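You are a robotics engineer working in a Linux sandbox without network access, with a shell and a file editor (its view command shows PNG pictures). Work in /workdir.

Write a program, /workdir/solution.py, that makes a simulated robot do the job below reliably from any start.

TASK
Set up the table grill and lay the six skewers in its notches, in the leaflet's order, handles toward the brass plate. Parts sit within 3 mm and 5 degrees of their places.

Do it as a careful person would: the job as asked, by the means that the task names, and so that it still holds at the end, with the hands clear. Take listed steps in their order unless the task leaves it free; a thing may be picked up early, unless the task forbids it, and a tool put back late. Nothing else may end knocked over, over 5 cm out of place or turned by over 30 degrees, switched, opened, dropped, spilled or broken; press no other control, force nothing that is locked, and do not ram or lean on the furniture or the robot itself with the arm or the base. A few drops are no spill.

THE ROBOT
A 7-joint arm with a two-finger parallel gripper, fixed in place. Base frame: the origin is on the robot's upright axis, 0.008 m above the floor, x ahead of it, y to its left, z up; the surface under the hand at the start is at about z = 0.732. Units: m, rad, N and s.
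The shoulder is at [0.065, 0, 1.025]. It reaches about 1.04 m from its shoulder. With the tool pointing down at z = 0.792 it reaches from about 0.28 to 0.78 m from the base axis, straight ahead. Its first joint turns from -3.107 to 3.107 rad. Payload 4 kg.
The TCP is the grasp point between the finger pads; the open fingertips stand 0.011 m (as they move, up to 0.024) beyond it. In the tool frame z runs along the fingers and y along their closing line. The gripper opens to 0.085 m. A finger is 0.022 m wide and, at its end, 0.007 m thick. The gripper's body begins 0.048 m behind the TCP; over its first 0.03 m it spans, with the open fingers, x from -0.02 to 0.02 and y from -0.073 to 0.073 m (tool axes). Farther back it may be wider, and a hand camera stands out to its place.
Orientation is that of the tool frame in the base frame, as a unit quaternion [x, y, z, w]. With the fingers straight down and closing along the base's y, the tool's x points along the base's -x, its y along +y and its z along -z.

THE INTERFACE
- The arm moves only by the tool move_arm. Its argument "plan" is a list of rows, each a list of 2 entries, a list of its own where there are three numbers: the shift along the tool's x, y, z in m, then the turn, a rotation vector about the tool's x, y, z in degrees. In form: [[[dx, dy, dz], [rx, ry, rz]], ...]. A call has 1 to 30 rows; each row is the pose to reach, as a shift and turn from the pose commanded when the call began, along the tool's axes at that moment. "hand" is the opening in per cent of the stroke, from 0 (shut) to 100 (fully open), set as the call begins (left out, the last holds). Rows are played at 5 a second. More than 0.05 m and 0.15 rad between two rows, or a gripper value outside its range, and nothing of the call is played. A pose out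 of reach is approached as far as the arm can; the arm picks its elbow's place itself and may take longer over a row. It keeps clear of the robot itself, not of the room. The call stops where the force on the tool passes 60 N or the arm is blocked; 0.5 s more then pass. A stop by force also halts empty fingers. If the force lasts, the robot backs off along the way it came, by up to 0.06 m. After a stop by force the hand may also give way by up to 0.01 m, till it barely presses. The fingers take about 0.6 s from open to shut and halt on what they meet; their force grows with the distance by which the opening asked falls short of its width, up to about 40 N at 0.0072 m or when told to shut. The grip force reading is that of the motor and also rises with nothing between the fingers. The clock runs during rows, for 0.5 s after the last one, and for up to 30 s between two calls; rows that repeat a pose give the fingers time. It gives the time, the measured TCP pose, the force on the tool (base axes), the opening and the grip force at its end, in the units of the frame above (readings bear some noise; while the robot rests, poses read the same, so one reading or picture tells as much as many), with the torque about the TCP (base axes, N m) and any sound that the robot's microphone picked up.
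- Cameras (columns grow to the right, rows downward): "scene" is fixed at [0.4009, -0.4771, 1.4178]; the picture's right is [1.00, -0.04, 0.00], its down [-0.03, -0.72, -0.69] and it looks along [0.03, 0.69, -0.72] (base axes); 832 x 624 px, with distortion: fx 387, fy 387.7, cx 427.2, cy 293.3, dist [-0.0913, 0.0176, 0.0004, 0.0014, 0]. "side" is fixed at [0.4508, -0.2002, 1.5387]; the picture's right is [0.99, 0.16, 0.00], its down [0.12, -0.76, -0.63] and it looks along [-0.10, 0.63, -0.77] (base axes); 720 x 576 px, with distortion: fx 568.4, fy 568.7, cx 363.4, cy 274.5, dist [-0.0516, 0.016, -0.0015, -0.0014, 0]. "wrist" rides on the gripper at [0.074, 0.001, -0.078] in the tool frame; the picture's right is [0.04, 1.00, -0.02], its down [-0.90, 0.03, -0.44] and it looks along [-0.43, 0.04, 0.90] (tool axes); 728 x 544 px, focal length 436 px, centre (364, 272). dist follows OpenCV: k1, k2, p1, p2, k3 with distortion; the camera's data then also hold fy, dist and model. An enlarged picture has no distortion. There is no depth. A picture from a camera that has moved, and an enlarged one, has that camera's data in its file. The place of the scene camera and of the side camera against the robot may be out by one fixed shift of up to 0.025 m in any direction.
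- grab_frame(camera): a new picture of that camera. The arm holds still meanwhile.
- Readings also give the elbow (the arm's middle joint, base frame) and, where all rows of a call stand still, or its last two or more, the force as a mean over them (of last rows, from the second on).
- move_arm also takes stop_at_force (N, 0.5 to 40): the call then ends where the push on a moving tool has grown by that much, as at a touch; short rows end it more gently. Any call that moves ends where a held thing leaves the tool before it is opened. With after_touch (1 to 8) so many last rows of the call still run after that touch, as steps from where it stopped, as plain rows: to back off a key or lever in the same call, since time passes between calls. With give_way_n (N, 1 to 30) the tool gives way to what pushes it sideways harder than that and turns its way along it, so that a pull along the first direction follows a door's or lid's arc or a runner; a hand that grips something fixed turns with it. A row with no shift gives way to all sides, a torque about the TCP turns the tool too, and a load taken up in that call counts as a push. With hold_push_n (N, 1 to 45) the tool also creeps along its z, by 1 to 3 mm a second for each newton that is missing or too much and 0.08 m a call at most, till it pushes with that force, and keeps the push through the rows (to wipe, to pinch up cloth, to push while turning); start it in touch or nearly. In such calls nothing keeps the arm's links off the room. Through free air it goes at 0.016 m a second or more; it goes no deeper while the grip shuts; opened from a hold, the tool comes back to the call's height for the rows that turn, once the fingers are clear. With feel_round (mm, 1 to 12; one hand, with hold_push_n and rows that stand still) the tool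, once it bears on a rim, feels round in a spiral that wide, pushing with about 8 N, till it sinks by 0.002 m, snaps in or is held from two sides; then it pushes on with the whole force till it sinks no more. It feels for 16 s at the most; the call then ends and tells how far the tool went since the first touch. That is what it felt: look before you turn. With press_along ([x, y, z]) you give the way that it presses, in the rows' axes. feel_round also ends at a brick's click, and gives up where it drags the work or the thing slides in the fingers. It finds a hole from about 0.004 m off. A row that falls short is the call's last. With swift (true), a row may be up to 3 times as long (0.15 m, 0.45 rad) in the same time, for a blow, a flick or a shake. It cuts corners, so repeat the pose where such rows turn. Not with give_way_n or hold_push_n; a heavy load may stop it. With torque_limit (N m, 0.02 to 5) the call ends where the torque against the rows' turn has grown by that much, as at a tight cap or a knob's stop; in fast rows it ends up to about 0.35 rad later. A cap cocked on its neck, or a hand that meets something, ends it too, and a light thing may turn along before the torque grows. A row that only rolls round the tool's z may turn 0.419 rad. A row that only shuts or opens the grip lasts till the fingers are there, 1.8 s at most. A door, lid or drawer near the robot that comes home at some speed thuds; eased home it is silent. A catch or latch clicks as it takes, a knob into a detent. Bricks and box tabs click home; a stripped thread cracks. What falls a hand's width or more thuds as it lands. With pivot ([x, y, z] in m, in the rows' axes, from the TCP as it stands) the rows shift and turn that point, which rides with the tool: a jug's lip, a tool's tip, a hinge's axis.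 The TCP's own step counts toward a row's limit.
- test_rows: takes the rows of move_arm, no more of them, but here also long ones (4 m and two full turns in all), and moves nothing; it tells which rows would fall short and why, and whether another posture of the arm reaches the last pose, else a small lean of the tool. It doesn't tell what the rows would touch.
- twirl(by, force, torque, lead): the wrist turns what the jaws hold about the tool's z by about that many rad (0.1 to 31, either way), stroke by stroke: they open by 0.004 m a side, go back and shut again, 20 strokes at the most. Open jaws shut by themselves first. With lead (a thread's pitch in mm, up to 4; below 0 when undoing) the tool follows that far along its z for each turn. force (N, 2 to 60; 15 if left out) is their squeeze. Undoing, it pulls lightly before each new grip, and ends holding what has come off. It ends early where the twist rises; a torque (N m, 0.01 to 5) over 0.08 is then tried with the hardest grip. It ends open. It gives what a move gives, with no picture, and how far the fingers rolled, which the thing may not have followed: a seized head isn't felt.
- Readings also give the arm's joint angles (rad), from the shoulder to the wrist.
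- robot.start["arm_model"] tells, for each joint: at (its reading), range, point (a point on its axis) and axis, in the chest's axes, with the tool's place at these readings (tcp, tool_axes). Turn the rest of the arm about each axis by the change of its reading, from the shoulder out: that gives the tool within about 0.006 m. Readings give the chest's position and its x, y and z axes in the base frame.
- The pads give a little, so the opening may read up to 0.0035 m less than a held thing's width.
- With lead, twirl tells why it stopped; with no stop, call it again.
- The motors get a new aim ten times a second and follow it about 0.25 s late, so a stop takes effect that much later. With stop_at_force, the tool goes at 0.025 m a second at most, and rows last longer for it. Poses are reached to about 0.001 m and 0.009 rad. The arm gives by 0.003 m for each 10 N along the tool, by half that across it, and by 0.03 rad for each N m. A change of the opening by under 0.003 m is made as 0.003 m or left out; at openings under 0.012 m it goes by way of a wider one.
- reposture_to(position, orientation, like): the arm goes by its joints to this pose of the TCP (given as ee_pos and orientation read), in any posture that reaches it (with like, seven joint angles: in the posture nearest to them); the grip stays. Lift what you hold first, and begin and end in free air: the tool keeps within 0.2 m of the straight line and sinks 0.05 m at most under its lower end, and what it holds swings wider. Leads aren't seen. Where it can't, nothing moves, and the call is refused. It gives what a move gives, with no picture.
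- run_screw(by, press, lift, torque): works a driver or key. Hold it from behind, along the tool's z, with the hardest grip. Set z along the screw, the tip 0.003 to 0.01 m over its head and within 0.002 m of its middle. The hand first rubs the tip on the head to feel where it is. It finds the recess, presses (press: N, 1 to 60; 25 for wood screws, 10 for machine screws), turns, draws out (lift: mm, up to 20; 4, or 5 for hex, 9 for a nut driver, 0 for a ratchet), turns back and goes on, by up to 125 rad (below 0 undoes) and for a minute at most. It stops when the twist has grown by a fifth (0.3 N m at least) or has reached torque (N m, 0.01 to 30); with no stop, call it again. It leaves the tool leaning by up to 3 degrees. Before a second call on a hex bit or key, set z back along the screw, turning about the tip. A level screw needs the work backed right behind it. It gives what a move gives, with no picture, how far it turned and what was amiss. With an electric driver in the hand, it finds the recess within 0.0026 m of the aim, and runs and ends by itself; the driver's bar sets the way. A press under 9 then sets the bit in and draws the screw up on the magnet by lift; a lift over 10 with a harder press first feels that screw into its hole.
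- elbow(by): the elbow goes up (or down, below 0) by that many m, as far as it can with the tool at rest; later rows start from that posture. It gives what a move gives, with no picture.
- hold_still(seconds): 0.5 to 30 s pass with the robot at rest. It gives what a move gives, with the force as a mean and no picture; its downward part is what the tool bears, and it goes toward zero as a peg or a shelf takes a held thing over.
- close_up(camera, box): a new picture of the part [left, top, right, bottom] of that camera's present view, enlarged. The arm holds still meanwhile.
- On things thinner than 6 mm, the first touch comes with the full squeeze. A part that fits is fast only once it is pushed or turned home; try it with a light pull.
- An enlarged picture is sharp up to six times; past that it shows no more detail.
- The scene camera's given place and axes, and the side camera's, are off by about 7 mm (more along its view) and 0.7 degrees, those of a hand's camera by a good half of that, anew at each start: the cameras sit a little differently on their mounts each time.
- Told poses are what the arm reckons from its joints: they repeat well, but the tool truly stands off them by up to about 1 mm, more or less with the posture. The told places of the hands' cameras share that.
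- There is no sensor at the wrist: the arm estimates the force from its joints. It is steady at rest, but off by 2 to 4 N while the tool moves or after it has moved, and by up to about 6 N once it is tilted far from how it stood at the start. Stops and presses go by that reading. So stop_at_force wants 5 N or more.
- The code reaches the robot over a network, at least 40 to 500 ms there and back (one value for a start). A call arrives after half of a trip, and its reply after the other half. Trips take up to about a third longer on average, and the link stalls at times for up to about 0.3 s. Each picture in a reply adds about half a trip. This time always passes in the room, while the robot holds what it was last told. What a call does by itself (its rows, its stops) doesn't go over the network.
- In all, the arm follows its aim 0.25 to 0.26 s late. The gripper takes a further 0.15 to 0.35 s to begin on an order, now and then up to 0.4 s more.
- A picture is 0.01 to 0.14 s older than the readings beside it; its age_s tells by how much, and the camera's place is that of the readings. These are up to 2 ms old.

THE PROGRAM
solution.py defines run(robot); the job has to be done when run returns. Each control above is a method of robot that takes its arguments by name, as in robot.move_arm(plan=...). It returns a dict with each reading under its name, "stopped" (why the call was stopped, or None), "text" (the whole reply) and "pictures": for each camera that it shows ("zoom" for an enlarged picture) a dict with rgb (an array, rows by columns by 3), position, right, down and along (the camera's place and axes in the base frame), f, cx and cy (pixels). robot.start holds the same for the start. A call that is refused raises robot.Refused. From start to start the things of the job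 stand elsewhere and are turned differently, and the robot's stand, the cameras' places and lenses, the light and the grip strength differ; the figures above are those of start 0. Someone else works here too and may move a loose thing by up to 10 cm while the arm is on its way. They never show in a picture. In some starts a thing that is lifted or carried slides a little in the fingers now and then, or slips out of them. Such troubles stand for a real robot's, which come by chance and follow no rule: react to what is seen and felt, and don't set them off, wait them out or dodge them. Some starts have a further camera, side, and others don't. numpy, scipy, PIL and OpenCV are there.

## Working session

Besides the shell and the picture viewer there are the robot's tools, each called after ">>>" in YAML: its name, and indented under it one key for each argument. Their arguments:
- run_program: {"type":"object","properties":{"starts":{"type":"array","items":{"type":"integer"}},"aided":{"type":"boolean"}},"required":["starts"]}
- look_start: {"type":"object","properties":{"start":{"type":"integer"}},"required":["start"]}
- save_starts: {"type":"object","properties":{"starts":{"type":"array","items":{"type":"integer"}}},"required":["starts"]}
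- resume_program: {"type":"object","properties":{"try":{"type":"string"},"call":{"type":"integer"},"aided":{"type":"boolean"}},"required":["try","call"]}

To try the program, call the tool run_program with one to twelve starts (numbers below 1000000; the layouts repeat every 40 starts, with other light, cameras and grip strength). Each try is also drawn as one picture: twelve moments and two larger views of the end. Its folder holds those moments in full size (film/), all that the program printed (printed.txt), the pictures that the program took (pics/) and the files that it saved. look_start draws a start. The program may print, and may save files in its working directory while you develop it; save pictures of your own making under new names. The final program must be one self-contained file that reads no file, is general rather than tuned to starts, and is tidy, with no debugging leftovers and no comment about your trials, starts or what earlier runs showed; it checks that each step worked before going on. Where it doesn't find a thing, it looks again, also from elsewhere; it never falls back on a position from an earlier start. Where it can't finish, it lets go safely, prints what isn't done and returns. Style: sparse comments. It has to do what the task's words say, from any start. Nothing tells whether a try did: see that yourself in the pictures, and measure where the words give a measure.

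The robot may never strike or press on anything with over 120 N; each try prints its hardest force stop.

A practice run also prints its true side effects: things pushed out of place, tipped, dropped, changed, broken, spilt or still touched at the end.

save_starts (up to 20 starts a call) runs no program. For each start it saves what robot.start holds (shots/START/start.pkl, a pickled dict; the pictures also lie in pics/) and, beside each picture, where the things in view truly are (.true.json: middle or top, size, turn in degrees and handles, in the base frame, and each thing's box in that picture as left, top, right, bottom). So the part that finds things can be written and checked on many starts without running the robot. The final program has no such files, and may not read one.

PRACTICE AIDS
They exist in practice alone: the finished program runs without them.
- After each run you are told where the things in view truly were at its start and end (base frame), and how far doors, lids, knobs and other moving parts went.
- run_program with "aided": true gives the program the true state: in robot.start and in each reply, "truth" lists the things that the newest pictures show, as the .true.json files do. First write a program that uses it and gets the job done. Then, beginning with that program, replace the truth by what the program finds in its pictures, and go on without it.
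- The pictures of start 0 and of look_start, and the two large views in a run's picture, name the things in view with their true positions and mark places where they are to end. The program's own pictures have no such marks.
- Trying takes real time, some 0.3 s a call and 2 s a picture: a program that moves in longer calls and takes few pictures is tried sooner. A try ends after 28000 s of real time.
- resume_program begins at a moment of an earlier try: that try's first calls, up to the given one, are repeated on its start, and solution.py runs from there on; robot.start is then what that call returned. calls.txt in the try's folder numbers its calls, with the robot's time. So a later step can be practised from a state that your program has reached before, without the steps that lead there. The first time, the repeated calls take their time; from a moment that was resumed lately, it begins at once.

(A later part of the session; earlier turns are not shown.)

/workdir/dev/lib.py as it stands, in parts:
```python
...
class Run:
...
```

```bash
cd /workdir && cat src/70_job.py dev/wrap.py dev/build.sh dev/sum.py dev/show.py dev/log.py dev/lib.py dev/ed.py
```

```text
# ---------------------------------------------------------------- the job

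IN_HAND = {"skewer": (0.5, 0.7, 1.5, 0, 3, 1, 0)}
SLIDING = (9, 0.5, 9, 0, 9, 0.5, 0)
NUDGES = ((0, 0), (0, 0), (1.2, 0), (-1.2, 0), (0, 1.2), (0, -1.2))


class Slot:
    """A place on the grill, in its mm, and the height from which a part has to enter it straight."""

    def __init__(self, name, shape, kind, place, yaw, entry):
        self.name, self.shape, self.kind = name, shape, kind
        self.place, self.yaw, self.entry, self.tries = np.array(place), yaw, entry, 0

    def pose(self, grill):
        return grill.pose @ frame(self.place * MM * grill.scale, UP * self.yaw * DEG)


class Job:
    MOST_TRIES = 9

    def __init__(self, robot):
        self.arm = Arm(robot)
        self.scene = Scene(self.arm)
        self.slots, self.far_side = [], 1

    def prepare(self):
        self.arm.unfold()
        self.scene.find_grill()
        order = self.scene.measure()
        grill = self.scene.grill
        self.far_side = np.sign(grill.pose[:3, 1] @ heading(self.arm.polar(grill.place)[1]))
        self.slots = [Slot(f"basket {i + 1}", BASKET, "basket", (x, 0, FLOOR), 90, RIM - FLOOR)
                      for i, x in enumerate((-BAY_X, BAY_X))]
        self.slots += [Slot(f"rail {i + 1}", RAIL, "rail", (0, self.far_side * y, RIM), 0, PIN_TOP - RIM)
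                       for i, y in enumerate((PIN_Y, -PIN_Y))]
        self.slots += [Slot(f"skewer {i + 1} ({kind})", SKEWER, kind, (NOTCHES[i], 0, RIM + NOTCH_FLOOR + ROD_R), 90,
                            RAIL_TOP - NOTCH_FLOOR) for i, kind in enumerate(order)]

    def pinch(self, width, opening):
        """Close with a few newtons only: a hard grip spoils a skewer."""
        for less in (2.7, 3.3, 3.9, 4.6):
            self.arm.grip(width - less * MM)
            dbg('pinch', less, self.arm.opening, self.arm.squeeze)
            if self.arm.squeeze > 4:
                return
            self.arm.release(opening)
        raise Trouble("the fingers closed on nothing")

    def still_there(self, thing):
        seen = fit([self.arm.look()], thing, (1, 1, 0, 0, 0, 0.5, 0), 3 * MM)
        dbg('still there', chk(seen))
        if seen.support < 0.4:
            raise Trouble("it is no longer where it was seen")
        return seen

    def take(self, thing, grasp):
        """Grip a part; gives it with its pose in tool axes."""
        arm, width = self.arm, grasp.grip.width * MM * thing.scale
        target = thing.pose @ grasp.hold
        arm.grip(grasp.opening)
        self.scene.go(arm.within_reach(drawn_back(target, 0.04)))
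        self.still_there(thing)
        if arm.move(target, 4 * MM, stop_at_force=8) and apart(arm.pose, target)[0] > 2.5 * MM:
            raise Trouble("the fingers met something")
        self.still_there(thing)
        if thing.shape is SKEWER:
            self.pinch(width, grasp.opening)
        else:
            arm.grip(0)
        dbg('width', arm.opening, arm.squeeze, ((inverse(target) @ arm.pose)[:3, 3] * 1e3).round(1))
        if abs(arm.opening - width) > 5 * MM:
            raise Trouble("the fingers did not close on it")
        arm.held_width = arm.opening
        return thing.at(frame((inverse(arm.pose) @ target)[:3, 3] * [1, 0, 1]) @ inverse(grasp.sagged))

    def inspect(self, view, held, grasp):
        """See how the part sits in the fingers now, and blank it out of the view."""
        guess = held.at(view.tool @ held.pose)
        seen = fit([view], guess, IN_HAND.get(held.shape.name, (3, 1, 3, 0.3, 3, 1, 0)), 2.5 * MM, grasp.pivot)
        if seen.support < SURE[held.shape.name]:
            slid = hunt([view], self.scene.palette, [guess], SLIDING, grasp.pivot)
            dbg('SLID?', round(seen.support, 2), round(slid.support, 2))
            if slid.support > seen.support + 0.12:
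                seen = slid
        dbg('in hand', (apply(inverse(guess.pose) @ seen.pose, grasp.pivot) * 1e3 - grasp.pivot * 1e3).round(1), (turn_of(inverse(guess.pose) @ seen.pose) / DEG).round(1), 'dip %.0f' % -(np.arcsin(seen.pose[2, 0]) / DEG), chk(seen), self.arm.squeeze)
        for box in seen.boxes():
            view.hide(box)
        return seen.at(inverse(view.tool) @ seen.pose) if seen.support > 0.4 else held

    def put(self, held, grasp, slot):
        """Carry a part to a slot and lower it in; gives it with its pose in tool axes."""
        arm, scene = self.arm, self.scene
        entry = slot.entry * MM * scene.scale

        def seated():
            goal, actual = slot.pose(scene.grill), grasp._replace(sagged=inverse(held.pose))
            seat = choose_seat(arm, actual, held.shape, goal, entry, scene.obstacles())[1]
            if seat is None:
                raise Trouble("it cannot be set down as it is held")
            return goal @ seat @ actual.sagged

        hover, load = raised(seated(), entry + 0.07), np.vstack(held.boxes())
        if grasp.grip is GRIPS[RAIL]:
            hover[:3, 3] += (scene.grill.place - hover[:3, 3] + 0.07 * hover[:3, 0]) * [1, 1, 0] + 0.02 * UP
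        hanging = max(-(load @ tool[2, :3]).min() for tool in (arm.pose, hover))
        scene.go(arm.within_reach(hover), hanging + 0.02 * (held.shape is SKEWER), load)
        view = arm.look()
        held = self.inspect(view, held, grasp)
        grill = fit([view], scene.grill, (1, 1, 0, 0, 0, 0.4, 0), 2 * MM)
        dbg('check grill', chk(grill))
        if grill.seen > 0.1 and grill.support < 0.4:
            raise Trouble("the grill is no longer where it was seen")
        if grill.seen > 0.35:
            scene.grill = grill
        for nudge in NUDGES:
            arm.move(arm.within_reach(raised(seated(), entry + 0.03)), 0.025)
            arm.move(arm.within_reach(raised(seated(), entry + 0.008)), 0.012)
            held = self.inspect(arm.look(), held, grasp)
            target = frame(scene.grill.pose[:3, :2] @ nudge * MM) @ seated()
            ends = held.point([(x, 0, 0) for x in held.shape.solids[0, :, 0] / MM])
            above = arm.within_reach(raised(target, entry + 0.003))
            arm.move(above, 0.006)
            arm.settle(above, ends, 0.5 * MM)
            stopped = arm.move(raised(arm.aim, -entry - 0.003), 2.5 * MM, stop_at_force=8)
            dbg('down', bool(stopped), ((apply(arm.pose, ends) - apply(target, ends)) * 1e3).round(1).tolist(), 'slant %.0f' % (np.arccos(-target[2, 2]) / DEG))
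            wanted = apply(target, ends if held.shape is not SKEWER else [[0, 0, 0]])
            if grasp.grip is GRIPS[RAIL]:
                held = self.inspect(arm.look(), held, grasp)
                ends = held.point([(x, 0, 0) for x in held.shape.solids[0, :, 0] / MM])
            gap = (apply(arm.pose, ends if held.shape is not SKEWER else [[0, 0, 0]]) - wanted)[:, 2].max()
            dbg('gap %.1f' % (gap * 1e3))
            if gap < 5 * MM:
                return held
            arm.move(arm.within_reach(raised(arm.aim, entry + 0.008)), 0.006)
        raise Trouble("it did not go into its place")

    def put_back(self, target):
        """Lower the held part where it was taken from."""
        self.scene.go(self.arm.within_reach(raised(target, 0.06)), 0.08)
        self.arm.move(self.arm.within_reach(raised(target, 0.03)))
        self.arm.move(target, 3 * MM, stop_at_force=8)

    def let_go(self, opening):
        self.arm.release(opening)
        self.arm.move(self.arm.within_reach(drawn_back(self.arm.aim, 0.035)), 0.012)

    def carry(self, thing, grip, slot):
        """Move a loose part to a slot. Whatever happens, the hand ends empty and the part's whereabouts are noted."""
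        arm, scene = self.arm, self.scene
        grasp = choose_grasp(scene, thing, grip, slot.pose(scene.grill), slot.entry * MM * scene.scale)
        try:
            held = self.take(thing, grasp)
            scene.loose.remove(thing)
            try:
                arm.move(arm.within_reach(raised(arm.aim, 0.03)), 0.01)
                held = self.put(held, grasp, slot)
                scene.note([thing.at(slot.pose(scene.grill))])
            except Trouble:
                if arm.held_width:
                    scene.note([thing])
                    self.put_back(thing.pose @ grasp.hold)
                else:
                    last = arm.pose @ held.pose
                    below = scene.level(last[:3, 3], RESTING_HEIGHTS[thing.shape][0], yaw_of(last))
                    scene.loose.append(Thing(thing.shape, below, thing.scale, kind=thing.kind))
                raise
        finally:
            self.let_go(grasp.opening)

    def fill(self, slot):
        """One move toward filling a slot. A fallen rail is first laid on the baskets' tabs and stood up there."""
        scene = self.scene
        thing = scene.find(slot.kind, slot.pose(scene.grill)[:3, 3])
        dbg('==', slot.name, 'FALLEN' * (thing.shape is FALLEN_RAIL), chk(thing))
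        if thing.shape is not FALLEN_RAIL:
            self.carry(thing, GRIPS[thing.shape], slot)
            return
        lying = Slot("tabs", FALLEN_RAIL, "rail", (0, 0, FLOOR + TAB_TOP + 7), 90 + 90 * self.far_side, 5)
        shift, turn = apart(thing.pose, lying.pose(scene.grill))
        if shift > 10 * MM or turn > 10 * DEG:
            self.carry(thing, GRIPS[FALLEN_RAIL], lying)
            return
        thing.shape, thing.pose = RAIL, thing.pose @ frame((0, -13 * MM * thing.scale, 0), (-np.pi / 2, 0, 0))
        self.carry(thing, CORNER_GRIP, Slot("tabs", RAIL, "rail", (0, 0, FLOOR + TAB_TOP), 0, 5))

    def review(self, shape):
        """Look which of the slots for this shape hold their parts true."""
        scene = self.scene
        views = scene.look_at_grill()
        for slot in self.slots:
            due = Thing(slot.shape, slot.pose(scene.grill), scene.scale, kind=slot.kind)
            if slot in scene.placed:
                scene.placed[slot] = due
            if slot.shape is not shape or not slot.tries:
                continue
            part = fit(views, due, freedom(shape, 4, 2))
            error = inverse(due.pose) @ part.pose
            limit = 2.6 if slot in scene.placed or slot.tries > 2 else 1.8
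            there = scene.is_there(views, part, 0.1)
            dbg('review', slot.name, (error[:3, 3] * 1e3).round(1), (turn_of(error) / DEG).round(1), chk(part))
            if (there and np.hypot(*error[:2, 3]) < limit * MM and abs(error[2, 3]) < 3 * MM
                    and np.linalg.norm(turn_of(error)) < 3.5 * DEG):
                scene.placed[slot] = due
                scene.loose = [thing for thing in scene.loose if not coincide(thing, due)]
            elif scene.placed.pop(slot, None) or there:
                dbg('NOT IN PLACE', slot.name)
                scene.note([part if there else due])
        scene.grill.shape = grill_shape([slot.place[1] for slot in scene.placed if slot.shape is RAIL])

    def open_slots(self):
        return [slot for slot in self.slots if slot not in self.scene.placed]

    def work(self):
        for shape in (BASKET, RAIL, SKEWER):
            while todo := [s for s in self.open_slots() if s.shape is shape and s.tries < self.MOST_TRIES]:
                slot = todo[0]
                slot.tries += 1
                try:
                    self.fill(slot)
                except Trouble as trouble:
                    print(f"{slot.name}: {trouble}")
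                    dbg('TROUBLE', trouble)
                    if isinstance(trouble, Missing):
                        slot.tries = self.MOST_TRIES
                self.review(shape)
            if any(slot.shape is shape for slot in self.open_slots()):
                raise Trouble(f"not every {shape.name} could be placed")


def run(robot):
    job = Job(robot)
    try:
        job.prepare()
        job.work()
        print("The grill is set up and the six skewers lie in its notches.")
    except Trouble as trouble:
        undone = ", ".join(slot.name for slot in job.open_slots()) or "the whole job"
        print(f"Stopped: {trouble}. Not done: {undone}.")
    job.arm.move(job.arm.within_reach(raised(job.arm.aim, 0.06)))


# ---- dev wrapper
import pickle as _pickle, time as _time, sys as _sys
_run = run
def truth_things(T,k=None):
    out=[]
    for t in T or []:
        n=t['name']
        sh=GRILL if n=='table grill' else BASKET if 'basket' in n else RAIL if 'rail' in n else SKEWER if 'skewer' in n else None
        if sh is None: continue
        if sh is SKEWER: P=frame(t['centre'],UP*(t['yaw']+90)*DEG)@frame((0.0255*k,0,0))
        else: P=frame([*t['centre'][:2],t['foot_top_z'][0]],UP*(t['yaw']+90*(sh is BASKET))*DEG)
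        out.append(Thing(sh,P,k,kind=n.split()[0] if sh is SKEWER else None));out[-1].tilt=t['tilt'];out[-1].raw=t
    return out
def chk(a):
    s = '%s s%.2f v%.2f' % (a.kind, a.support, a.seen)
    T = [t for t in truth_things(_L.truth, _L.k or 1) if t.shape.name == a.shape.name] 
    T += [t for t in _L.old if t.shape.name == a.shape.name and all(np.linalg.norm(u.place - a.place) > 0.03 for u in T)]
    if not T: return s + ' @%s' % np.r_[a.place * 1e3, yaw_of(a.pose) / DEG].round(1)
    t = min(T, key=lambda t: np.linalg.norm(t.place - a.place))
    d = inverse(t.pose) @ a.pose; y = wrap(yaw_of(d) * 360 / a.shape.turns) * a.shape.turns / 360
    return s + ' err%s%s%s' % (np.r_[d[:3, 3] * 1e3, y / DEG].round(1), ' tilt%d' % t.tilt if t.tilt else '', '' if t.kind == a.kind else ' WRONG KIND')
class _Log:
    def __init__(s, robot):
        s._r = robot; s.start = robot.start; s.Refused = robot.Refused; s.log = []; s.n = 0; s.truth = s.k = None; s.old = []; s.lines = []
        s._add('start', {}, robot.start)
    def _add(s, name, kw, r):
        f = _sys._getframe(2); st = []
        while f and f.f_code.co_name != 'run': st.append(f.f_code.co_name); f = f.f_back
        e = {k: v for k, v in r.items() if k != 'pictures'}
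        e['pictures'] = {k: {a: b for a, b in v.items() if a != 'rgb'} for k, v in r.get('pictures', {}).items()}
        s.log.append(dict(name=name, kw=kw, reply=e, stack=[x for x in st[::-1] if x[0] != '<'], n=s.n, t=_time.time()))
        if r.get('truth'):
            s.truth = r['truth']
            for t in s.truth:
                if t['name'] == 'table grill' and not s.k: s.k = t['size'][0] / 0.3
            if s.n < 35 and s.k and e['pictures']: s.old += truth_things(s.truth, s.k)
        if r.get('stopped'): s.lines.append('[%d] STOP %s %s' % (s.n, r['stopped'][:70], s.log[-1]['stack'][-4:]))
        for l in r.get('text', '').split('\n'):
            if 'sound' in l or 'heard' in l: s.lines.append('[%d] SOUND %s' % (s.n, l[:200]))
    def __getattr__(s, name):
        def call(**kw):
            s.n += 1
            try: r = getattr(s._r, name)(**kw)
            except s.Refused as e: s.n -= 1; dbg('REFUSED', name, e); raise
            s._add(name, kw, r); return r
        return call
def dbg(*a, sep=' '): _L.lines.append(('[%d] ' % _L.n + sep.join(map(str, a))).replace('np.float64', ''))
def run(robot):
    global _L
    _L = _Log(robot); t = _time.time(); c = _time.process_time()
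    np.set_printoptions(suppress=True, linewidth=200)
    _cal = calibrate
    def _save(views):
        r = _cal(views); np.save('corr.npy', r[0]); return r
    globals()['calibrate'] = _save
    try: _run(_L)
    finally:
        _pickle.dump(_L.log, open('log.pkl', 'wb'))
        open('dbg.txt', 'w').write('\n'.join(_L.lines) + '\n')
        print('real %.0f s, cpu %.0f s, %d calls' % (_time.time() - t, _time.process_time() - c, _L.n))
#!/bin/bash
cd /workdir
if [ "$1" = final ]; then cat src/*.py | grep -v '^\s*dbg(' > solution.py; else cat src/*.py dev/wrap.py > solution.py; fi
python -m pyflakes solution.py 2>/dev/null; python -c "import ast;ast.parse(open('solution.py').read())"
exec(open('dev/lib.py').read())
import re
def score(T,k):
    g=[t for t in T if t['name']=='table grill']
    if not g: return 'no grill'
    g=g[0];G=inverse(frame([*g['centre'][:2],g['centre'][2]-0.0431*k],UP*g['yaw']*DEG))
    P=[(t['name'],apply(G,t['centre'])*1e3,t['yaw']-g['yaw']) for t in T if 'centre' in t]
    b=sorted([p[1] for p in P if 'basket' in p[0] and abs(p[1][1])<10 and abs(p[1][0])<80],key=lambda p:p[0])
    want=[('basket',(-BAY_X,0,51),180),('basket',(BAY_X,0,51),180),('rail',(0,PIN_Y,87.7),180),('rail',(0,-PIN_Y,87.7),180)]+[(n,(x,-25.5,92.3),360) for n,x in zip(['mince','chicken','pepper']*2,NOTCHES)]
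    m=[]
    for n,w,turn in want:
        w=np.array(w)*k;c=[p for p in P if n in p[0]]
        if not c: m.append(None);continue
        p=min(c,key=lambda p:np.linalg.norm(p[1]-w));m.append((n,w,p[1],(p[2]+turn/2)%turn-turn/2))
    good=[x for x in m if x and np.linalg.norm(x[2]-x[1])<6]
    rigid=[x for x in good if x[0] in('basket','rail')]
    a=np.clip(sum(x[1][0]*x[2][1]-x[1][1]*x[2][0] for x in rigid)/max(1,sum(x[1][:2]@x[1][:2] for x in rigid)),-.5*DEG,.5*DEG)
    out=[];ok=True
    for x in m:
        if not x: out.append('unseen');ok=False;continue
        e=apply(frame(turn=-UP*a),x[2])-x[1];bad=np.linalg.norm(e)>3 or abs(x[3])>5;ok&=not bad
        out.append(('%.1f'%np.linalg.norm(e) if x[0] in('basket','rail') or abs(e[0])>1.5 or abs(e[2])>1.5 else '%+.1f'%e[1])+'!'*int(bad))
    return ('OK  ' if ok else 'FAIL')+' '+' '.join(out)
if __name__=='__main__':
  for d in sorted(sum([glob.glob('runs/%s*'%a) for a in sys.argv[1:]],[])):
    r=Run(d);T=[e['reply']['truth'] for e in r.log if e['reply'].get('truth')];D=open(d+'/dbg.txt').read()
    S=[]
    for T1 in T[::-1][:12]: S+=[t for t in T1 if 'centre' in t and not any(u['name']==t['name'] and np.linalg.norm(np.subtract(u['centre'],t['centre']))<0.02 for u in S)]
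    for T1 in T[::-1]:
        if sum('basket' in u['name'] for u in S)<2: S+=[t for t in T1 if 'basket' in t['name'] and not any(np.linalg.norm(np.subtract(u['centre'],t['centre']))<0.02 for u in S)]
    print(d[5:],score(S,r.k) if T else '','| %d calls %.0fs'%(r.log[-1]['n'],[e['reply']['clock'] for e in r.log if 'clock' in e['reply']][-1]))
    def low(p): v=[float(x) for x in re.findall(p+r'.*? s(\d\.\d\d)',D)];return '%.2f'%min(v) if v else '-'
    print('   low: still',low('still there'),'hand',low('in hand'),'chk',low('check grill'),'grill',low(r'\] grill grill'),'| grip',' '.join('%s%.0f'%(a[0],float(b)) for a,b in re.findall(r'== skewer . \((\w+)\)(?:(?!==).)*?width \S+ (\S+)',D,re.S)))
    for l in D.split('\n'):
        if re.search('TROUBLE|SLID|NOT IN|REFUSED|SOUND|FALLEN|STOP(?!.*left the tool)',l): print('    ',' '.join(l.split()).replace('stopped in row','row').replace('the force on the tool changed by as much as was','force').replace("'",'')[:110])
exec(open('dev/lib.py').read())
ims=[]
for a in sys.argv[1:]:
    if not a.isdigit(): r=Run('runs/'+a);continue
    n=min([n for n in r.shots if n>=int(a)]);ims.append(draw(r.view(n),[],mask=False))
cols=2 if len(ims)<5 else 3 if len(ims)<10 else 4
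sheet(ims,cols,{2:728,3:560,4:450}[cols])
exec(open('dev/lib.py').read())
r=Run(sys.argv[1]);a,b=map(int,sys.argv[2:4])
for e in r.log:
    if a<=e['n']<=b:
        R=e['reply'];kw=dict(e['kw']);p=kw.pop('plan',None)
        s='%d %s %s %s'%(e['n'],'/'.join(e['stack'][-3:-1]) or e['name'],'' if p is None else '%dr %s'%(len(p),(np.array(p[-1])*[[1e3],[1]]).ravel().round().astype(int)),{k:round(v,1) for k,v in kw.items() if isinstance(v,(int,float))} or '')
        if 'ee_pos' in R:
            s+=' @%s w%.1f g%.1f F%s t%.1f'%((np.array(R['ee_pos'])*1e3).round(1),R['width']*1e3,R['gripper_force'],R['force'],R['clock'])
            T=[t for t in R.get('truth') or [] if any(k in t['name'] for k in sys.argv[4:])]
            if T:
                t=min(T,key=lambda t:np.linalg.norm(np.array(t['centre'])-R['ee_pos']));s+=' | %s y%d t%d'%(t['centre'],t['yaw'],t['tilt'])
            x=[l for l in R['text'].split('\n') if l.split(':')[0] not in('clock','ee_pos','orientation','force','mean force','moment','width','gripper_force','joint angles','elbow','chest position','chest axes') and not l.startswith('joints allow')]
            if x: s+='\n      '+' / '.join(x)[:260]
        print(' '.join(s.split(' ')).replace('  ',' '))
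import sys,pickle,time,json,glob,os
for f in sorted(glob.glob('/workdir/src/*.py')): exec(compile(open(f).read(),f,'exec'))
np.set_printoptions(suppress=True,linewidth=200)
def dbg(*a): print(*a)
def truth_things(T,k=None):
    out=[]
    for t in T or []:
        n=t['name']
        sh=GRILL if n=='table grill' else BASKET if 'basket' in n else RAIL if 'rail' in n else SKEWER if 'skewer' in n else None
        if sh is None: continue
        if sh is SKEWER: P=frame(t['centre'],UP*(t['yaw']+90)*DEG)@frame((0.0255*k,0,0))
        else: P=frame([*t['centre'][:2],t['foot_top_z'][0]],UP*(t['yaw']+90*(sh is BASKET))*DEG)
        out.append(Thing(sh,P,k,kind=n.split()[0] if sh is SKEWER else None));out[-1].tilt=t['tilt'];out[-1].raw=t
    return out
class Run:
    def __init__(s,d):
        if not os.path.isdir(str(d)): d=glob.glob('/workdir/runs/%03d_*'%int(d))[0]
        s.d=d;s.log=pickle.load(open(d+'/log.pkl','rb'))
        files=sorted(f for f in glob.glob(d+'/pics/*.png') if not os.path.basename(f).startswith('000'))
        s.shots={};st=None;s.k=s.z=None
        for e in s.log:
            if 'ee_pos' in e['reply']: st=e['reply']
            for t in e['reply'].get('truth') or []:
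                if t['name']=='table grill' and s.k is None: s.k=t['size'][0]/0.3;s.z=t['foot_top_z'][0]
            if e['name'] in('grab_frame','close_up'):
                s.shots[e['n']]=dict(e,state=st,file=files[len(s.shots)] if len(s.shots)<len(files) else None)
        s.corr=None
        if os.path.exists(d+'/corr.npy'): s.corr=np.load(d+'/corr.npy')
    def view(s,n,corr=True):
        e=s.shots[n];p=dict(list(e['reply']['pictures'].values())[0]);p['rgb']=cv2.imread(e['file'])[:,:,::-1].copy();st=e['state']
        v=View(p,frame(st['ee_pos'],Rotation.from_quat(st['orientation']).as_rotvec()),st['width'],s.corr if corr else None);v.n=n
        return v
    def truth(s,n): return truth_things(s.log[[e['n'] for e in s.log].index(n)]['reply'].get('truth'),s.k)
    def where(s,name): return [n for n,e in s.shots.items() if name in e['stack']]
def draw(v,things,zoom=1,mask=True,crop=None,gamma=0.75):
    im=(255*(v.rgb[:,:,::-1]/255)**gamma).astype(np.uint8)
    if mask: cv2.drawContours(im,cv2.findContours(v.clear.astype(np.uint8),cv2.RETR_LIST,cv2.CHAIN_APPROX_SIMPLE)[0],-1,(255,128,0),1)
    im=cv2.resize(im,None,fx=zoom,fy=zoom,interpolation=cv2.INTER_CUBIC)
    for j,t in enumerate(things):
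        P=apply(t.pose,t.shape.points*t.scale);T=t.shape.tangents@t.pose[:3,:3].T
        P=P+unit(np.cross(T,P-v.pose[:3,3]))*(t.shape.radius*t.scale)[:,None]
        for u in (v.project(P)+0.5)*zoom-0.5:
            if np.abs(u).max()<1e4: cv2.circle(im,tuple(np.round(u*16).astype(int)),16,[(0,255,0),(0,0,255),(255,0,255),(0,255,255)][j%4],-1,cv2.LINE_AA,4)
    if crop is not None:
        u=(v.project(crop[0])*zoom).astype(int);w,h=crop[1:]
        x=np.clip(u[0]-w//2,0,im.shape[1]-w);y=np.clip(u[1]-h//2,0,im.shape[0]-h);im=im[y:y+h,x:x+w].copy()
    cv2.putText(im,str(getattr(v,'n','')),(5,22),0,0.7,(0,255,255),2)
    return im
def sheet(ims,cols,w=None,out='/workdir/view/a.jpg'):
    if w: ims=[cv2.resize(i,(w,w*i.shape[0]//i.shape[1]),interpolation=cv2.INTER_AREA) for i in ims]
    ims=list(ims)
    while len(ims)%cols: ims.append(ims[0]*0)
    cv2.imwrite(out,np.vstack([np.hstack(ims[i:i+cols]) for i in range(0,len(ims),cols)]))
def err(a,t):
    d=inverse(t.pose)@a.pose;y=wrap(yaw_of(d)*360/a.shape.turns)*a.shape.turns/360
    return np.r_[d[:3,3]*1e3,y/DEG]
def sub(path,a,b):
    path=find(path);s=open(path).read(); assert s.count(a)==1,(path,a,s.count(a)); open(path,'w').write(s.replace(a,b))
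def cut(path,a,b,new):
    path=find(path);s=open(path).read(); i=s.index(a); j=s.index(b,i) if b else len(s); open(path,'w').write(s[:i]+new+s[j:])
def find(p):
    import glob
    return p if '/' in p else glob.glob('/workdir/src/*%s.py'%p)[0]
```

```bash
cd /workdir && python dev/sum.py 014_start72 | head -40; grep -v 'review\|grill grill' runs/014_start72/dbg.txt | sed -n '/== skewer 1/,$p' | cut -c1-150 | head -130
```

```text
014_start72 FAIL 1.5 1.2 0.8 1.1 -0.5 -0.9 -0.4 121.4! -0.8 120.7! | 864 calls 1758s
   low: still 0.09 hand 0.53 chk 0.75 grill 0.65 | grip m6 m7 m7 c6 p5 c4 c8 c5 c8 c5 p4 m4 m8
     [36] SOUND heard: thud
     [40] TROUBLE it slipped out of the fingers
     [54] TROUBLE it is no longer where it was seen
     [201] TROUBLE it slipped out of the fingers
     [217] TROUBLE it is no longer where it was seen
     [233] TROUBLE it is no longer where it was seen
     [259] SLID? 0.26 0.58
     [271] TROUBLE it slipped out of the fingers
     [363] TROUBLE there is no way to take it
     [375] TROUBLE there is no way to take it
     [379] NOT IN PLACE skewer 2 (chicken)
     [412] TROUBLE there is no way to take it
     [434] TROUBLE it is no longer where it was seen
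     [440] NOT IN PLACE skewer 2 (chicken)
     [471] TROUBLE there is no way to take it
     [489] TROUBLE it is no longer where it was seen
     [504] TROUBLE it is no longer where it was seen
     [509] NOT IN PLACE skewer 2 (chicken)
     [544] TROUBLE it is no longer where it was seen
     [554] TROUBLE there is no way to take it
     [578] SLID? 0.51 0.69
     [594] TROUBLE there is no way to take it
     [598] NOT IN PLACE skewer 5 (chicken)
     [648] TROUBLE it is no longer where it was seen
     [679] TROUBLE the arm was stopped on its way
     [698] TROUBLE it is no longer where it was seen
     [704] NOT IN PLACE skewer 3 (pepper)
     [738] TROUBLE it is no longer where it was seen
     [747] TROUBLE there is no way to take it
     [751] NOT IN PLACE skewer 1 (mince)
     [768] SLID? 0.49 0.73
     [784] TROUBLE there is no way to take it
     [808] TROUBLE there is no way to take it
     [812] NOT IN PLACE skewer 1 (mince)
     [827] SLID? 0.53 0.51
     [859] TROUBLE there is no way to take it
[189] == skewer 1 (mince)  mince s0.68 v1.00 err[-0.2 -0.5 -1.1  0.3]
[189] grasp cost 9.7 yaw -1 [-21.  -7.] [-94.   3.  22.] 26
[193] still there mince s0.64 v0.72 err[-0.  -0.5 -1.1  0.2]
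[195] still there mince s0.71 v0.71 err[ 0.2 -0.5 -1.1  0.2]
[196] pinch 2.7 0.0104 5.6
[196] width 0.0104 5.6 [0.1 0.5 0.5]
[197] STOP stopped in row 4: the held thing left the tool; the commanded pose is  ['fill', 'carry', 'move', 'play']
[201] TROUBLE it slipped out of the fingers
[211] examine mince s0.55 v1.00 err[-1.1 -2.6 -5.4 -0.6] tilt2
[211] seek
      mince s0.64 v1.00 err[ -2.2  -2.7 -13.1  -0.6] tilt2
      mince s0.63 v1.00 err[ -2.1  -2.7 -14.3  -0.6] tilt2
      mince s0.63 v1.00 err[ -2.3  -2.6 -11.6  -0.5] tilt2
[211] == skewer 1 (mince)  mince s0.64 v1.00 err[ -2.2  -2.7 -13.1  -0.6] tilt2
[211] grasp cost 9.6 yaw 0 [-27.   0.] [-92.   0.  21.] 26
[215] still there mince s0.29 v0.73 err[ -1.9  -2.5 -13.1  -1. ] tilt2
[217] TROUBLE it is no longer where it was seen
[227] examine mince s0.58 v1.00 err[ -1.6  -2.4 -11.7  -1.1] tilt2
[227] seek
      mince s0.58 v1.00 err[-0.8 -1.6 -8.4  0.6] tilt2
      mince s0.56 v1.00 err[  0.2  -2.4 -11.3  -0.5] tilt2
      mince s0.57 v1.00 err[-0.8 -1.6 -8.6  0.6] tilt2
[227] == skewer 1 (mince)  mince s0.58 v1.00 err[-0.8 -1.6 -8.4  0.6] tilt2
[227] grasp cost 9.2 yaw -1 [-21.  -7.] [-94.   3.  22.] 26
[231] still there mince s0.30 v0.72 err[-1.2 -1.6 -8.4  0.4] tilt2
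[233] TROUBLE it is no longer where it was seen
[243] examine mince s0.54 v1.00 err[-0.5 -1.4 -8.5  0.8] tilt2
[243] seek
[247] examine mince s0.66 v1.00 err[-0.2  0.8 -1.1  0.6]
[247] == skewer 1 (mince)  mince s0.66 v1.00 err[-0.2  0.8 -1.1  0.6]
[247] grasp cost 7.4 yaw 180 [-15.   0.] [-97.   0.  20.] 26
[250] still there mince s0.82 v0.71 err[ 1.5  0.6 -1.1  0.5]
[252] still there mince s0.71 v0.52 err[ 0.5  0.6 -1.1  0.5]
[253] pinch 2.7 0.0109 2.3
[255] pinch 3.3 0.0104 6.8
[255] width 0.0104 6.8 [-0.1  0.  -0.5]
[259] SLID? 0.26 0.58
[259] in hand [ 2.1 -0.2 -9.4] [ 0.2 37.7 -0.6] dip 38 mince s0.58 v0.41 err[ -1.2   1.7 -19.4   5.1] tilt41 4.2
[260] STOP stopped in row 6: the held thing left the tool; the commanded pose is  ['carry', 'put', 'move', 'play']
[262] in hand [-0.  -0.  -0.4] [ 0.  -0.3 -0.1] dip -0 mince s0.56 v0.39 err[13.5  6.3  6.8  7.4] tilt31 4.3
[264] STOP stopped in row 1: the held thing left the tool; the commanded pose is  ['put', 'settle', 'move', 'play']
[271] TROUBLE it slipped out of the fingers
[281] examine mince s0.22 v1.00 err[-18.4   2.6 -90.1  21.5] tilt47
[281] seek
      mince s0.58 v1.00 err[-2.1 -4.6 -9.9  0.2] tilt2
      mince s0.58 v1.00 err[ -2.1  -9.  -16.5  -2.2] tilt2
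      mince s0.58 v1.00 err[-1.9 -0.2 -2.8  2.2] tilt2
      mince s0.65 v1.00 err[ -5.9   9.  -15.4  22.1] tilt47
      mince s0.66 v1.00 err[ -5.9   8.9 -15.4  22.1] tilt47
      mince s0.65 v1.00 err[ -5.8   8.9 -15.4  22.1] tilt47
[281] == skewer 1 (mince)  mince s0.66 v1.00 err[ -5.9   8.9 -15.4  22.1] tilt47
[281] grasp cost 8.6 yaw -1 [ 6. 14.] [-104.   -4.   15.] 26
[284] still there mince s0.73 v0.67 err[ -6.4   8.9 -15.1  22. ] tilt47
[286] still there mince s0.75 v0.69 err[ -6.2   8.8 -15.2  21.9] tilt47
[287] STOP stopped in row 1: the held thing left the tool; the commanded pose is  ['take', 'pinch', 'grip', 'play']
[287] pinch 2.7 0.0104 2.8
[289] pinch 3.3 0.0092 7.2
[289] width 0.0092 7.2 [-0.1 -0.1 -0.2]
[292] in hand [-0.1  0.1  0.9] [0.  1.3 0.2] dip 1 mince s0.70 v0.39 err[ 0.5  0.8 -3.2 -0.4] tilt26 6.5
[295] in hand [-0.1 -0.   0.4] [0.  0.2 0.2] dip 0 mince s0.66 v0.39 err[ 0.5  1.1 -2.6 -0.1] tilt26 6.3
[297] down False [[-0.1, -0.2, 0.3], [-0.1, -0.1, 0.0]] slant 7
[297] gap 0.6
[308] examine chicken s0.73 v1.00 err[ 0.7 -0.5 -1.1  0.1]
[308] == skewer 2 (chicken)  chicken s0.73 v1.00 err[ 0.7 -0.5 -1.1  0.1]
[308] grasp cost 10.8 yaw -2 [-27.  -6.] [-92.   3.  22.] 26
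[312] still there chicken s0.61 v0.74 err[ 0.8 -0.7 -1.1  0. ]
[314] still there chicken s0.69 v0.72 err[ 1.2 -0.8 -1.1  0.1]
[315] pinch 2.7 0.0115 6.0
[315] width 0.0115 6.0 [ 0.4 -0.3 -0.3]
[319] in hand [-0.3 -0.3  2. ] [-0.  -0.2 -0.1] dip -0 chicken s0.65 v0.41 err[ 0.1 -0.1  1.2  0.1] tilt11 5.0
[322] in hand [-0.1  0.1  0.8] [-0.  -1.1 -0.1] dip -1 chicken s0.69 v0.41 err[0.  0.3 3.8 0. ] tilt11 5.3
[324] down False [[0.1, -0.9, 0.7], [0.2, -1.2, 1.0]] slant 9
[324] gap 0.5
[335] examine pepper s0.70 v1.00 err[ 0.4 -0.9 -1.1 -0.4]
[335] == skewer 3 (pepper)  pepper s0.70 v1.00 err[ 0.4 -0.9 -1.1 -0.4]
[335] grasp cost 7.2 yaw 0 [-21.   0.] [-95.   0.  21.] 26
[339] still there pepper s0.59 v0.72 err[-1.6 -0.6 -1.1 -0.5]
[341] still there pepper s0.57 v0.72 err[-0.2 -0.7 -1.1 -0.5]
[342] pinch 2.7 0.0115 5.3
[342] width 0.0115 5.3 [ 0.1 -0.5  0.2]
[346] in hand [ 0.1 -0.3  0.7] [-0.   5.7 -0.1] dip 6 pepper s0.83 v0.41 err[ 0.8 -0.3  2.3  0.4] tilt9 5.1
[349] in hand [-0.  -0.   1.1] [ 0.  -0.8 -0.4] dip -1 pepper s0.79 v0.41 err[ 0.4 -0.9  7.8 -0. ] tilt6 5.6
[352] down False [[-0.2, 0.0, 1.2], [-0.3, 0.3, 1.5]] slant 3
[352] gap 0.9
[363] examine mince s0.40 v1.00 err[ -2.8  -7.9 -15.9  -3.7] tilt2
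[363] seek
      mince s0.56 v1.00 err[-1.  -1.7 -8.3  0.6] tilt2
      mince s0.57 v1.00 err[  22.    -5.5 -103.2  -14.3] tilt9 WRONG KIND
      mince s0.55 v1.00 err[-1.  -1.7 -8.3  0.6] tilt2
[363] == skewer 4 (mince)  mince s0.57 v1.00 err[  22.    -5.5 -103.2  -14.3] tilt9 WRONG KIND
[363] TROUBLE there is no way to take it
[371] examine mince s0.32 v1.00 err[  20.7   -3.8 -101.9  -14.2] tilt9 WRONG KIND
[371] seek
[375] examine mince s0.55 v1.00 err[-0.7 -1.5 -8.6  0.6] tilt2
[375] seek
      mince s0.56 v1.00 err[-0.6 -1.5 -8.6  0.6] tilt2
      mince s0.59 v1.00 err[-1.1 -0.9 -8.  -0.2] tilt2
      mince s0.63 v1.00 err[ 12.   18.4 -50.4  13.2] tilt9 WRONG KIND
[375] == skewer 4 (mince)  mince s0.63 v1.00 err[ 12.   18.4 -50.4  13.2] tilt9 WRONG KIND
[375] TROUBLE there is no way to take it
[379] NOT IN PLACE skewer 2 (chicken)
[383] examine chicken s0.71 v1.00 err[-0.2  0.9  3.   0.3] tilt9
[383] == skewer 2 (chicken)  chicken s0.71 v1.00 err[-0.2  0.9  3.   0.3] tilt9
[383] grasp cost 0.1 yaw 0 [0. 0.] [-103.    0.   12.] 26
[386] still there chicken s0.69 v0.69 err[0.4 1.  3.1 0.3] tilt9
[388] still there chicken s0.68 v0.69 err[1.  0.8 3.1 0.3] tilt9
[389] pinch 2.7 0.0112 4.5
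[389] width 0.0112 4.5 [0.4 1.  0.3]
[392] in hand [ 0.  -0.   1.4] [0.  2.9 0.1] dip 3 chicken s0.67 v0.41 err[-0.5  0.4 -0.9  0.5] tilt9 4.3
[395] in hand [-0.   0.  -0.3] [-0.   1.3  0. ] dip 1 chicken s0.60 v0.41 err[-0.3  0.4 -2.5  0.4] tilt9 4.8
[397] down False [[0.2, -0.7, -0.4], [0.1, -0.6, -0.4]] slant 4
[397] gap -0.5
[408] examine mince s0.25 v1.00 err[ 10.1  18.2 -49.5  13.9] tilt9 WRONG KIND
[408] seek
[412] examine mince s0.51 v1.00 err[-2.3 -2.5 -1.1  0.1] tilt2
[412] seek
      mince s0.57 v1.00 err[-0.9 -1.4 -9.3  0.6] tilt2
      mince s0.55 v1.00 err[ 24.9  -4.5 -82.5   8.9] tilt9 WRONG KIND
      mince s0.58 v1.00 err[ 19.5 -11.7 -96.1  12.4] tilt9 WRONG KIND
      mince s0.57 v1.00 err[-0.9 -1.4 -9.3  0.6] tilt2
[412] == skewer 4 (mince)  mince s0.58 v1.00 err[ 19.5 -11.7 -96.1  12.4] tilt9 WRONG KIND
[412] TROUBLE there is no way to take it
[420] examine mince s0.32 v1.00 err[ 18.9 -10.8 -94.6  12.8] tilt9 WRONG KIND
[420] seek
[424] examine mince s0.54 v1.00 err[-0.9 -1.6 -8.5  0.6] tilt2
[424] seek
[428] seek
      mince s0.62 v0.92 err[ -0.3  -6.5 -13.5  -3.9] tilt2
      mince s0.59 v0.92 err[ 0.5  1.  -1.1 -0.1] tilt2
[428] == skewer 4 (mince)  mince s0.62 v0.92 err[ -0.3  -6.5 -13.5  -3.9] tilt2
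```

```bash
cd /workdir && python dev/show.py 014_start72 187 189 209 211 361 363 && python dev/log.py runs/014_start72 195 202 mince; python dev/log.py runs/014_start72 252 272 mince
```

```text
195 take/still_there 
196 pinch/grip 1r [0 0 0 0 0 0] {'hand': 10.8} @[507.1 698.2 780.1] w10.4 g5.6 F[-1.1, 0.2, 0.0] t383.0 | [0.441, 0.678, 0.76] y108 t0
197 carry/move 4r [-11  4 -28  0  0  0] @[507.2 698.4 806. ] w18.8 g0.1 F[0.1, 0.8, -0.5] t384.4 | [0.442, 0.679, 0.76] y110 t3
   stopped in row 4: the held thing left the tool; the commanded pose is now the measured one
198 move/play {'seconds': 0.5} @[507.2 698.4 806. ] w9.2 g0.0 F[0.1, 0.6, -0.5] t385.7 | [0.442, 0.679, 0.76] y110 t2
199 move/play {'seconds': 0.5} @[507.2 698.4 806. ] w9.2 g0.1 F[0.0, 0.6, -0.5] t387.1 | [0.442, 0.679, 0.76] y110 t2
200 release/grip 1r [0 0 0 0 0 0] {'hand': 30.6} @[507.2 698.3 806. ] w26.0 g0.1 F[0.0, 0.6, -0.5] t388.6 | [0.442, 0.679, 0.76] y110 t2
201 let_go/move 3r [ 0  0 -35  0  0  0] @[496.5 690.5 838.5] w26.3 g0.2 F[-0.1, 0.4, -0.1] t390.0 | [0.442, 0.679, 0.76] y110 t2
202 look/go 30r [ 37 -166 -186  9  4 147] @[457.6 484.6 978.2] w26.0 g0.0 F[0.1, 0.4, -0.5] t397.3 | [0.442, 0.679, 0.76] y110 t2
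252 take/still_there 
253 pinch/grip 1r [0 0 0 0 0 0] {'hand': 10.8} @[834.5 183.8 780.1] w10.9 g2.3 F[-0.1, 1.0, -0.3] t516.1 | [0.768, 0.153, 0.76] y114 t1
254 release/grip 1r [0 0 0 0 0 0] {'hand': 30.6} @[833.5 183.4 780.4] w25.5 g0.0 F[0.2, 0.9, -0.4] t517.6 | [0.767, 0.153, 0.76] y115 t0
255 pinch/grip 1r [0 0 0 0 0 0] {'hand': 10.1} @[833.4 183.4 779.9] w10.4 g6.8 F[0.3, 0.6, -0.4] t519.1 | [0.767, 0.153, 0.76] y115 t1
256 carry/move 4r [ 8  0 -29  0  0  0] @[834. 183.6 808.8] w10.9 g3.3 F[-0.5, 0.1, -0.4] t521.5 | [0.769, 0.154, 0.772] y114 t12
257 put/go 30r [-175 -407 -191  32  -2 -155] @[465.9 462.7 947.6] w10.4 g5.0 F[0.7, 0.3, -0.5] t528.4 | [0.517, 0.465, 0.869] y-93 t45
258 put/go 5r [ 42 28 17  3 -1 -21] @[420.4 488.1 938.1] w10.4 g4.2 F[0.9, 0.0, -0.1] t530.3 | [0.471, 0.511, 0.864] y-71 t41
259 carry/put 
260 put/move 6r [ 16  0 39  0 -38 -1] @[400.9 479.4 903.5] w10.4 g4.5 F[0.9, 0.5, 0.5] t534.0 | [0.475, 0.513, 0.852] y-71 t30
   stopped in row 6: the held thing left the tool; the commanded pose is now the measured one
261 put/move 2r [12 0 21 0 0 0] @[400.7 480.9 882.1] w10.1 g4.3 F[-1.6, 0.8, 2.5] t535.3 | [0.475, 0.514, 0.851] y-73 t31
262 carry/put 
263 put/move 1r [2 0 4 0 0 0] @[400.7 480.3 877. ] w9.5 g3.9 F[-1.1, 0.8, 2.1] t536.9 | [0.475, 0.514, 0.851] y-73 t31
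264 settle/move 1r [0 0 1 0 0 0] @[401.9 479.8 874.7] w9.5 g2.8 F[-1.9, 1.0, 1.9] t538.1 | [0.475, 0.514, 0.851] y-73 t32
   stopped in row 1: the held thing left the tool; the commanded pose is now the measured one
265 settle/move 1r [0 0 0 0 0 0] @[401.9 479.6 874.8] w9.5 g3.3 F[-0.5, 0.8, 0.6] t539.2 | [0.475, 0.514, 0.851] y-73 t32
266 settle/move 1r [0 0 0 0 0 0] @[401.9 479.8 874.7] w9.5 g3.0 F[-0.5, 0.9, 0.3] t540.2 | [0.475, 0.514, 0.851] y-72 t32
267 put/move 6r [ 6 0 11 0 0 0] {'stop_at_force': 8} @[401.4 480.1 862.5] w7.6 g0.0 F[0.3, 1.4, 0.1] t542.3 | [0.477, 0.515, 0.85] y-80 t40
268 move/play {'seconds': 0.5} @[401.4 480.1 861.6] w7.6 g0.0 F[0.1, 1.0, 0.3] t543.7 | [0.477, 0.515, 0.85] y-80 t40
269 move/play {'seconds': 0.5} @[401.4 480.1 861.6] w7.6 g0.1 F[0.1, 1.0, 0.2] t545.0 | [0.477, 0.515, 0.85] y-80 t40
270 release/grip 1r [0 0 0 0 0 0] {'hand': 30.6} @[401.4 480.1 861.6] w25.5 g0.0 F[0.1, 1.0, 0.3] t546.7 | [0.477, 0.515, 0.85] y-80 t40
271 let_go/move 3r [ 0  0 -35  0  0  0] @[385.3 473.2 892.5] w25.5 g0.0 F[-0.4, 1.3, 0.1] t548.2 | [0.477, 0.515, 0.85] y-80 t40
272 look/go 30r [-106 -37 -51 -12  0 -179] @[460.8 468.2 990. ] w25.5 g0.0 F[-0.2, 1.2, 0.4] t555.0 | [0.477, 0.514, 0.849] y-86 t47
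```

View /workdir/view/a.jpg

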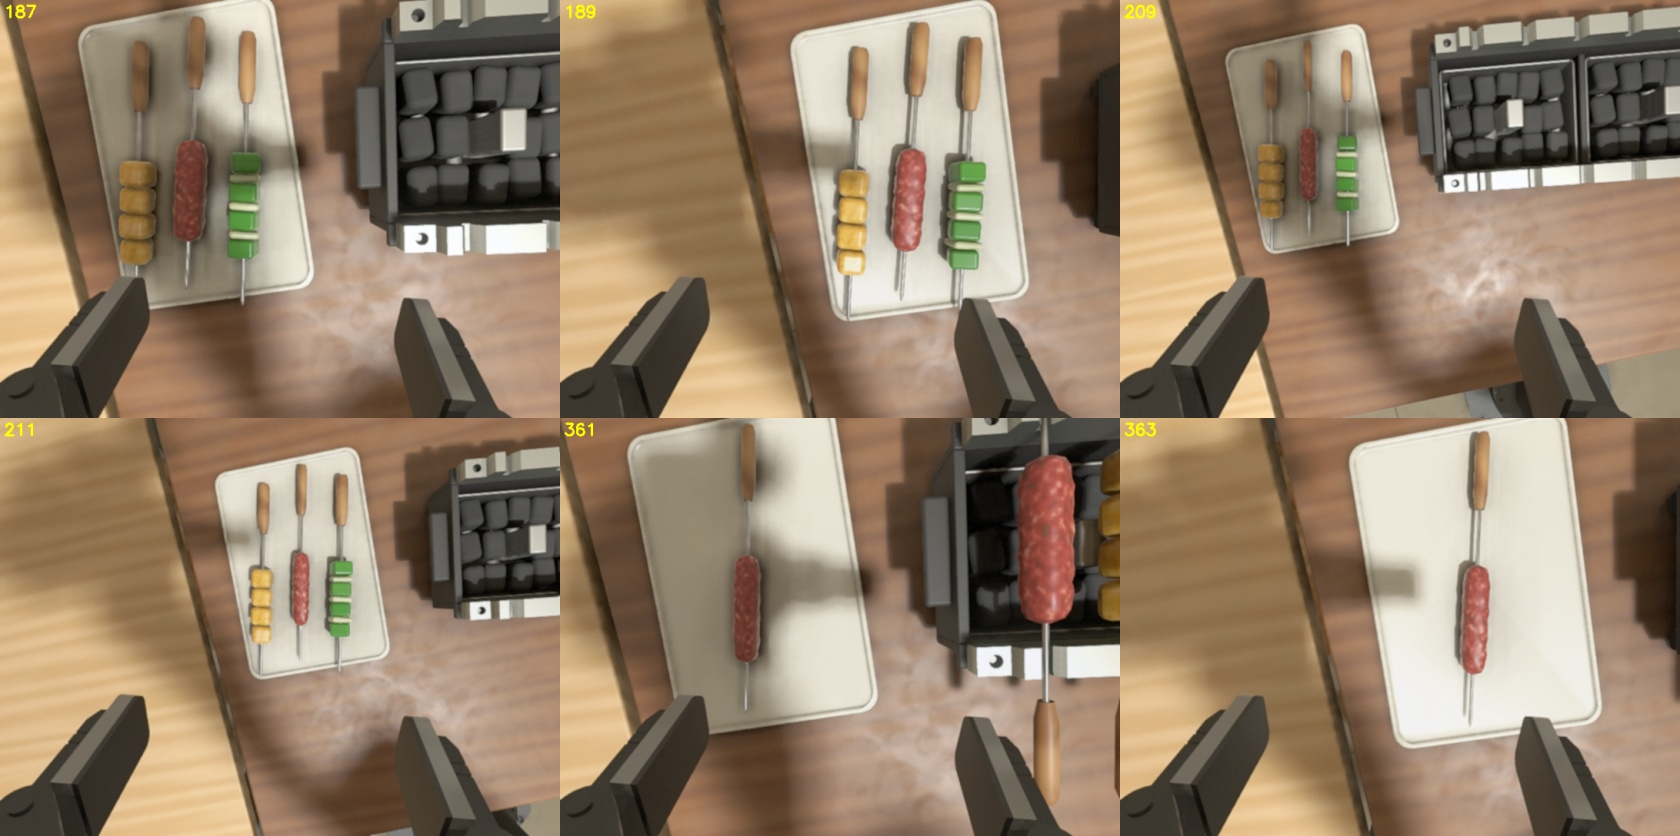

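```bash
cd /workdir && cat > dev/size.py <<'EOF'
exec(open('dev/lib.py').read())
for d in sorted(sum([glob.glob('runs/%s*'%a) for a in sys.argv[1:]],[])):
    r=Run(d);print(d,'k %.3f'%r.k);last={}
    prev=None
    for e in r.log:
        R=e['reply']
        if 'ee_pos' not in R: continue
        T=[t for t in R.get('truth') or [] if 'skewer' in t['name']]
        if not T: continue
        t=min(T,key=lambda t:np.linalg.norm(np.array(t['centre'])-R['ee_pos']))
        if e['n'] in range(*eval(os.environ.get('N','0,0'))): print(e['n'],e['stack'][-3:],R['width'],R['gripper_force'],t)
EOF
N=194,200 python dev/size.py 014_start72; cat runs/014_start72/printed.txt | head -5; ls runs/014_start72; sed -n 195,200p runs/014_start72/calls.txt | cut -c1-300
```

```text
runs/014_start72 k 1.003
194 ['take', 'move', 'play'] 0.026 0.2 {'name': 'mince skewer', 'centre': [0.441, 0.678, 0.76], 'size': [0.021, 0.203, 0.021], 'yaw': 108.0, 'tilt': 0, 'foot_top_z': [0.749, 0.77]}
196 ['pinch', 'grip', 'play'] 0.0104 5.6 {'name': 'mince skewer', 'centre': [0.441, 0.678, 0.76], 'size': [0.021, 0.203, 0.021], 'yaw': 108.0, 'tilt': 0, 'foot_top_z': [0.749, 0.77]}
197 ['carry', 'move', 'play'] 0.0188 0.1 {'name': 'mince skewer', 'centre': [0.442, 0.679, 0.76], 'size': [0.021, 0.203, 0.021], 'yaw': 110.0, 'tilt': 3, 'foot_top_z': [0.749, 0.771]}
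198 ['move', 'play', 'check_hold'] 0.0092 0.0 {'name': 'mince skewer', 'centre': [0.442, 0.679, 0.76], 'size': [0.021, 0.203, 0.021], 'yaw': 110.0, 'tilt': 2, 'foot_top_z': [0.749, 0.771]}
199 ['move', 'play', 'check_hold'] 0.0092 0.1 {'name': 'mince skewer', 'centre': [0.442, 0.679, 0.76], 'size': [0.021, 0.203, 0.021], 'yaw': 110.0, 'tilt': 2, 'foot_top_z': [0.749, 0.771]}
basket 1: it slipped out of the fingers
basket 1: it is no longer where it was seen
skewer 1 (mince): it slipped out of the fingers
skewer 1 (mince): it is no longer where it was seen
skewer 1 (mince): it is no longer where it was seen
calls.txt
corr.npy
dbg.txt
film
film.png
log.pkl
pics
printed.txt
solution.py
195 381.3 s grab_frame
196 383.0 s move_arm
197 384.4 s move_arm
198 385.7 s hold_still
199 387.1 s hold_still
200 388.6 s move_arm
```

```bash
cd /workdir && ls runs; cat > dev/slips.py <<'EOF'
exec(open('dev/lib.py').read())
for d in sorted(sum([glob.glob('runs/%s*'%a) for a in sys.argv[1:]],[])):
    if not os.path.exists(d+'/log.pkl'): continue
    r=Run(d);L=[e for e in r.log if 'ee_pos' in e['reply']]
    for i,e in enumerate(L):
        R=e['reply']
        if R.get('stopped') and 'left the tool' in R['stopped']:
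            T=[t for t in R.get('truth') or [] if any(k in t['name'] for k in('skewer','rail','basket'))]
            t=min(T,key=lambda t:np.linalg.norm(np.array(t['centre'])-R['ee_pos'])-(0.06 if 'skewer' in t['name'] and L[i-1]['reply']['width']<0.0125 else 0))['name'] if T else ''
            print(d[5:],e['n'],t[:10],'/'.join(e['stack'][-3:-1]),R['stopped'][11:17],'of',len(e['kw'].get('plan',[])),' '.join('%s%.1f/%.1f'%('*'*(j==i),L[j]['reply']['width']*1e3,L[j]['reply']['gripper_force']) for j in range(i-2,min(i+3,len(L)))))
EOF
python dev/slips.py 0
```

```text
003_start0
004_start1
005_start14
005_start22
005_start37
005_start6
005_start8
005_start9
006_start0
007_start0
008_start0
009_start22
009_start4
010_start0
010_start14
010_start17
010_start18
011_start4
013_start17
014_start49
014_start51
014_start54
014_start55
014_start58
014_start62
014_start72
014_start74Traceback (most recent call last):
  File "/workdir/dev/slips.py", line 4, in <module>
    r=Run(d);L=[e for e in r.log if 'ee_pos' in e['reply']]
  File "<string>", line 22, in __init__
KeyError: 'reply'
```

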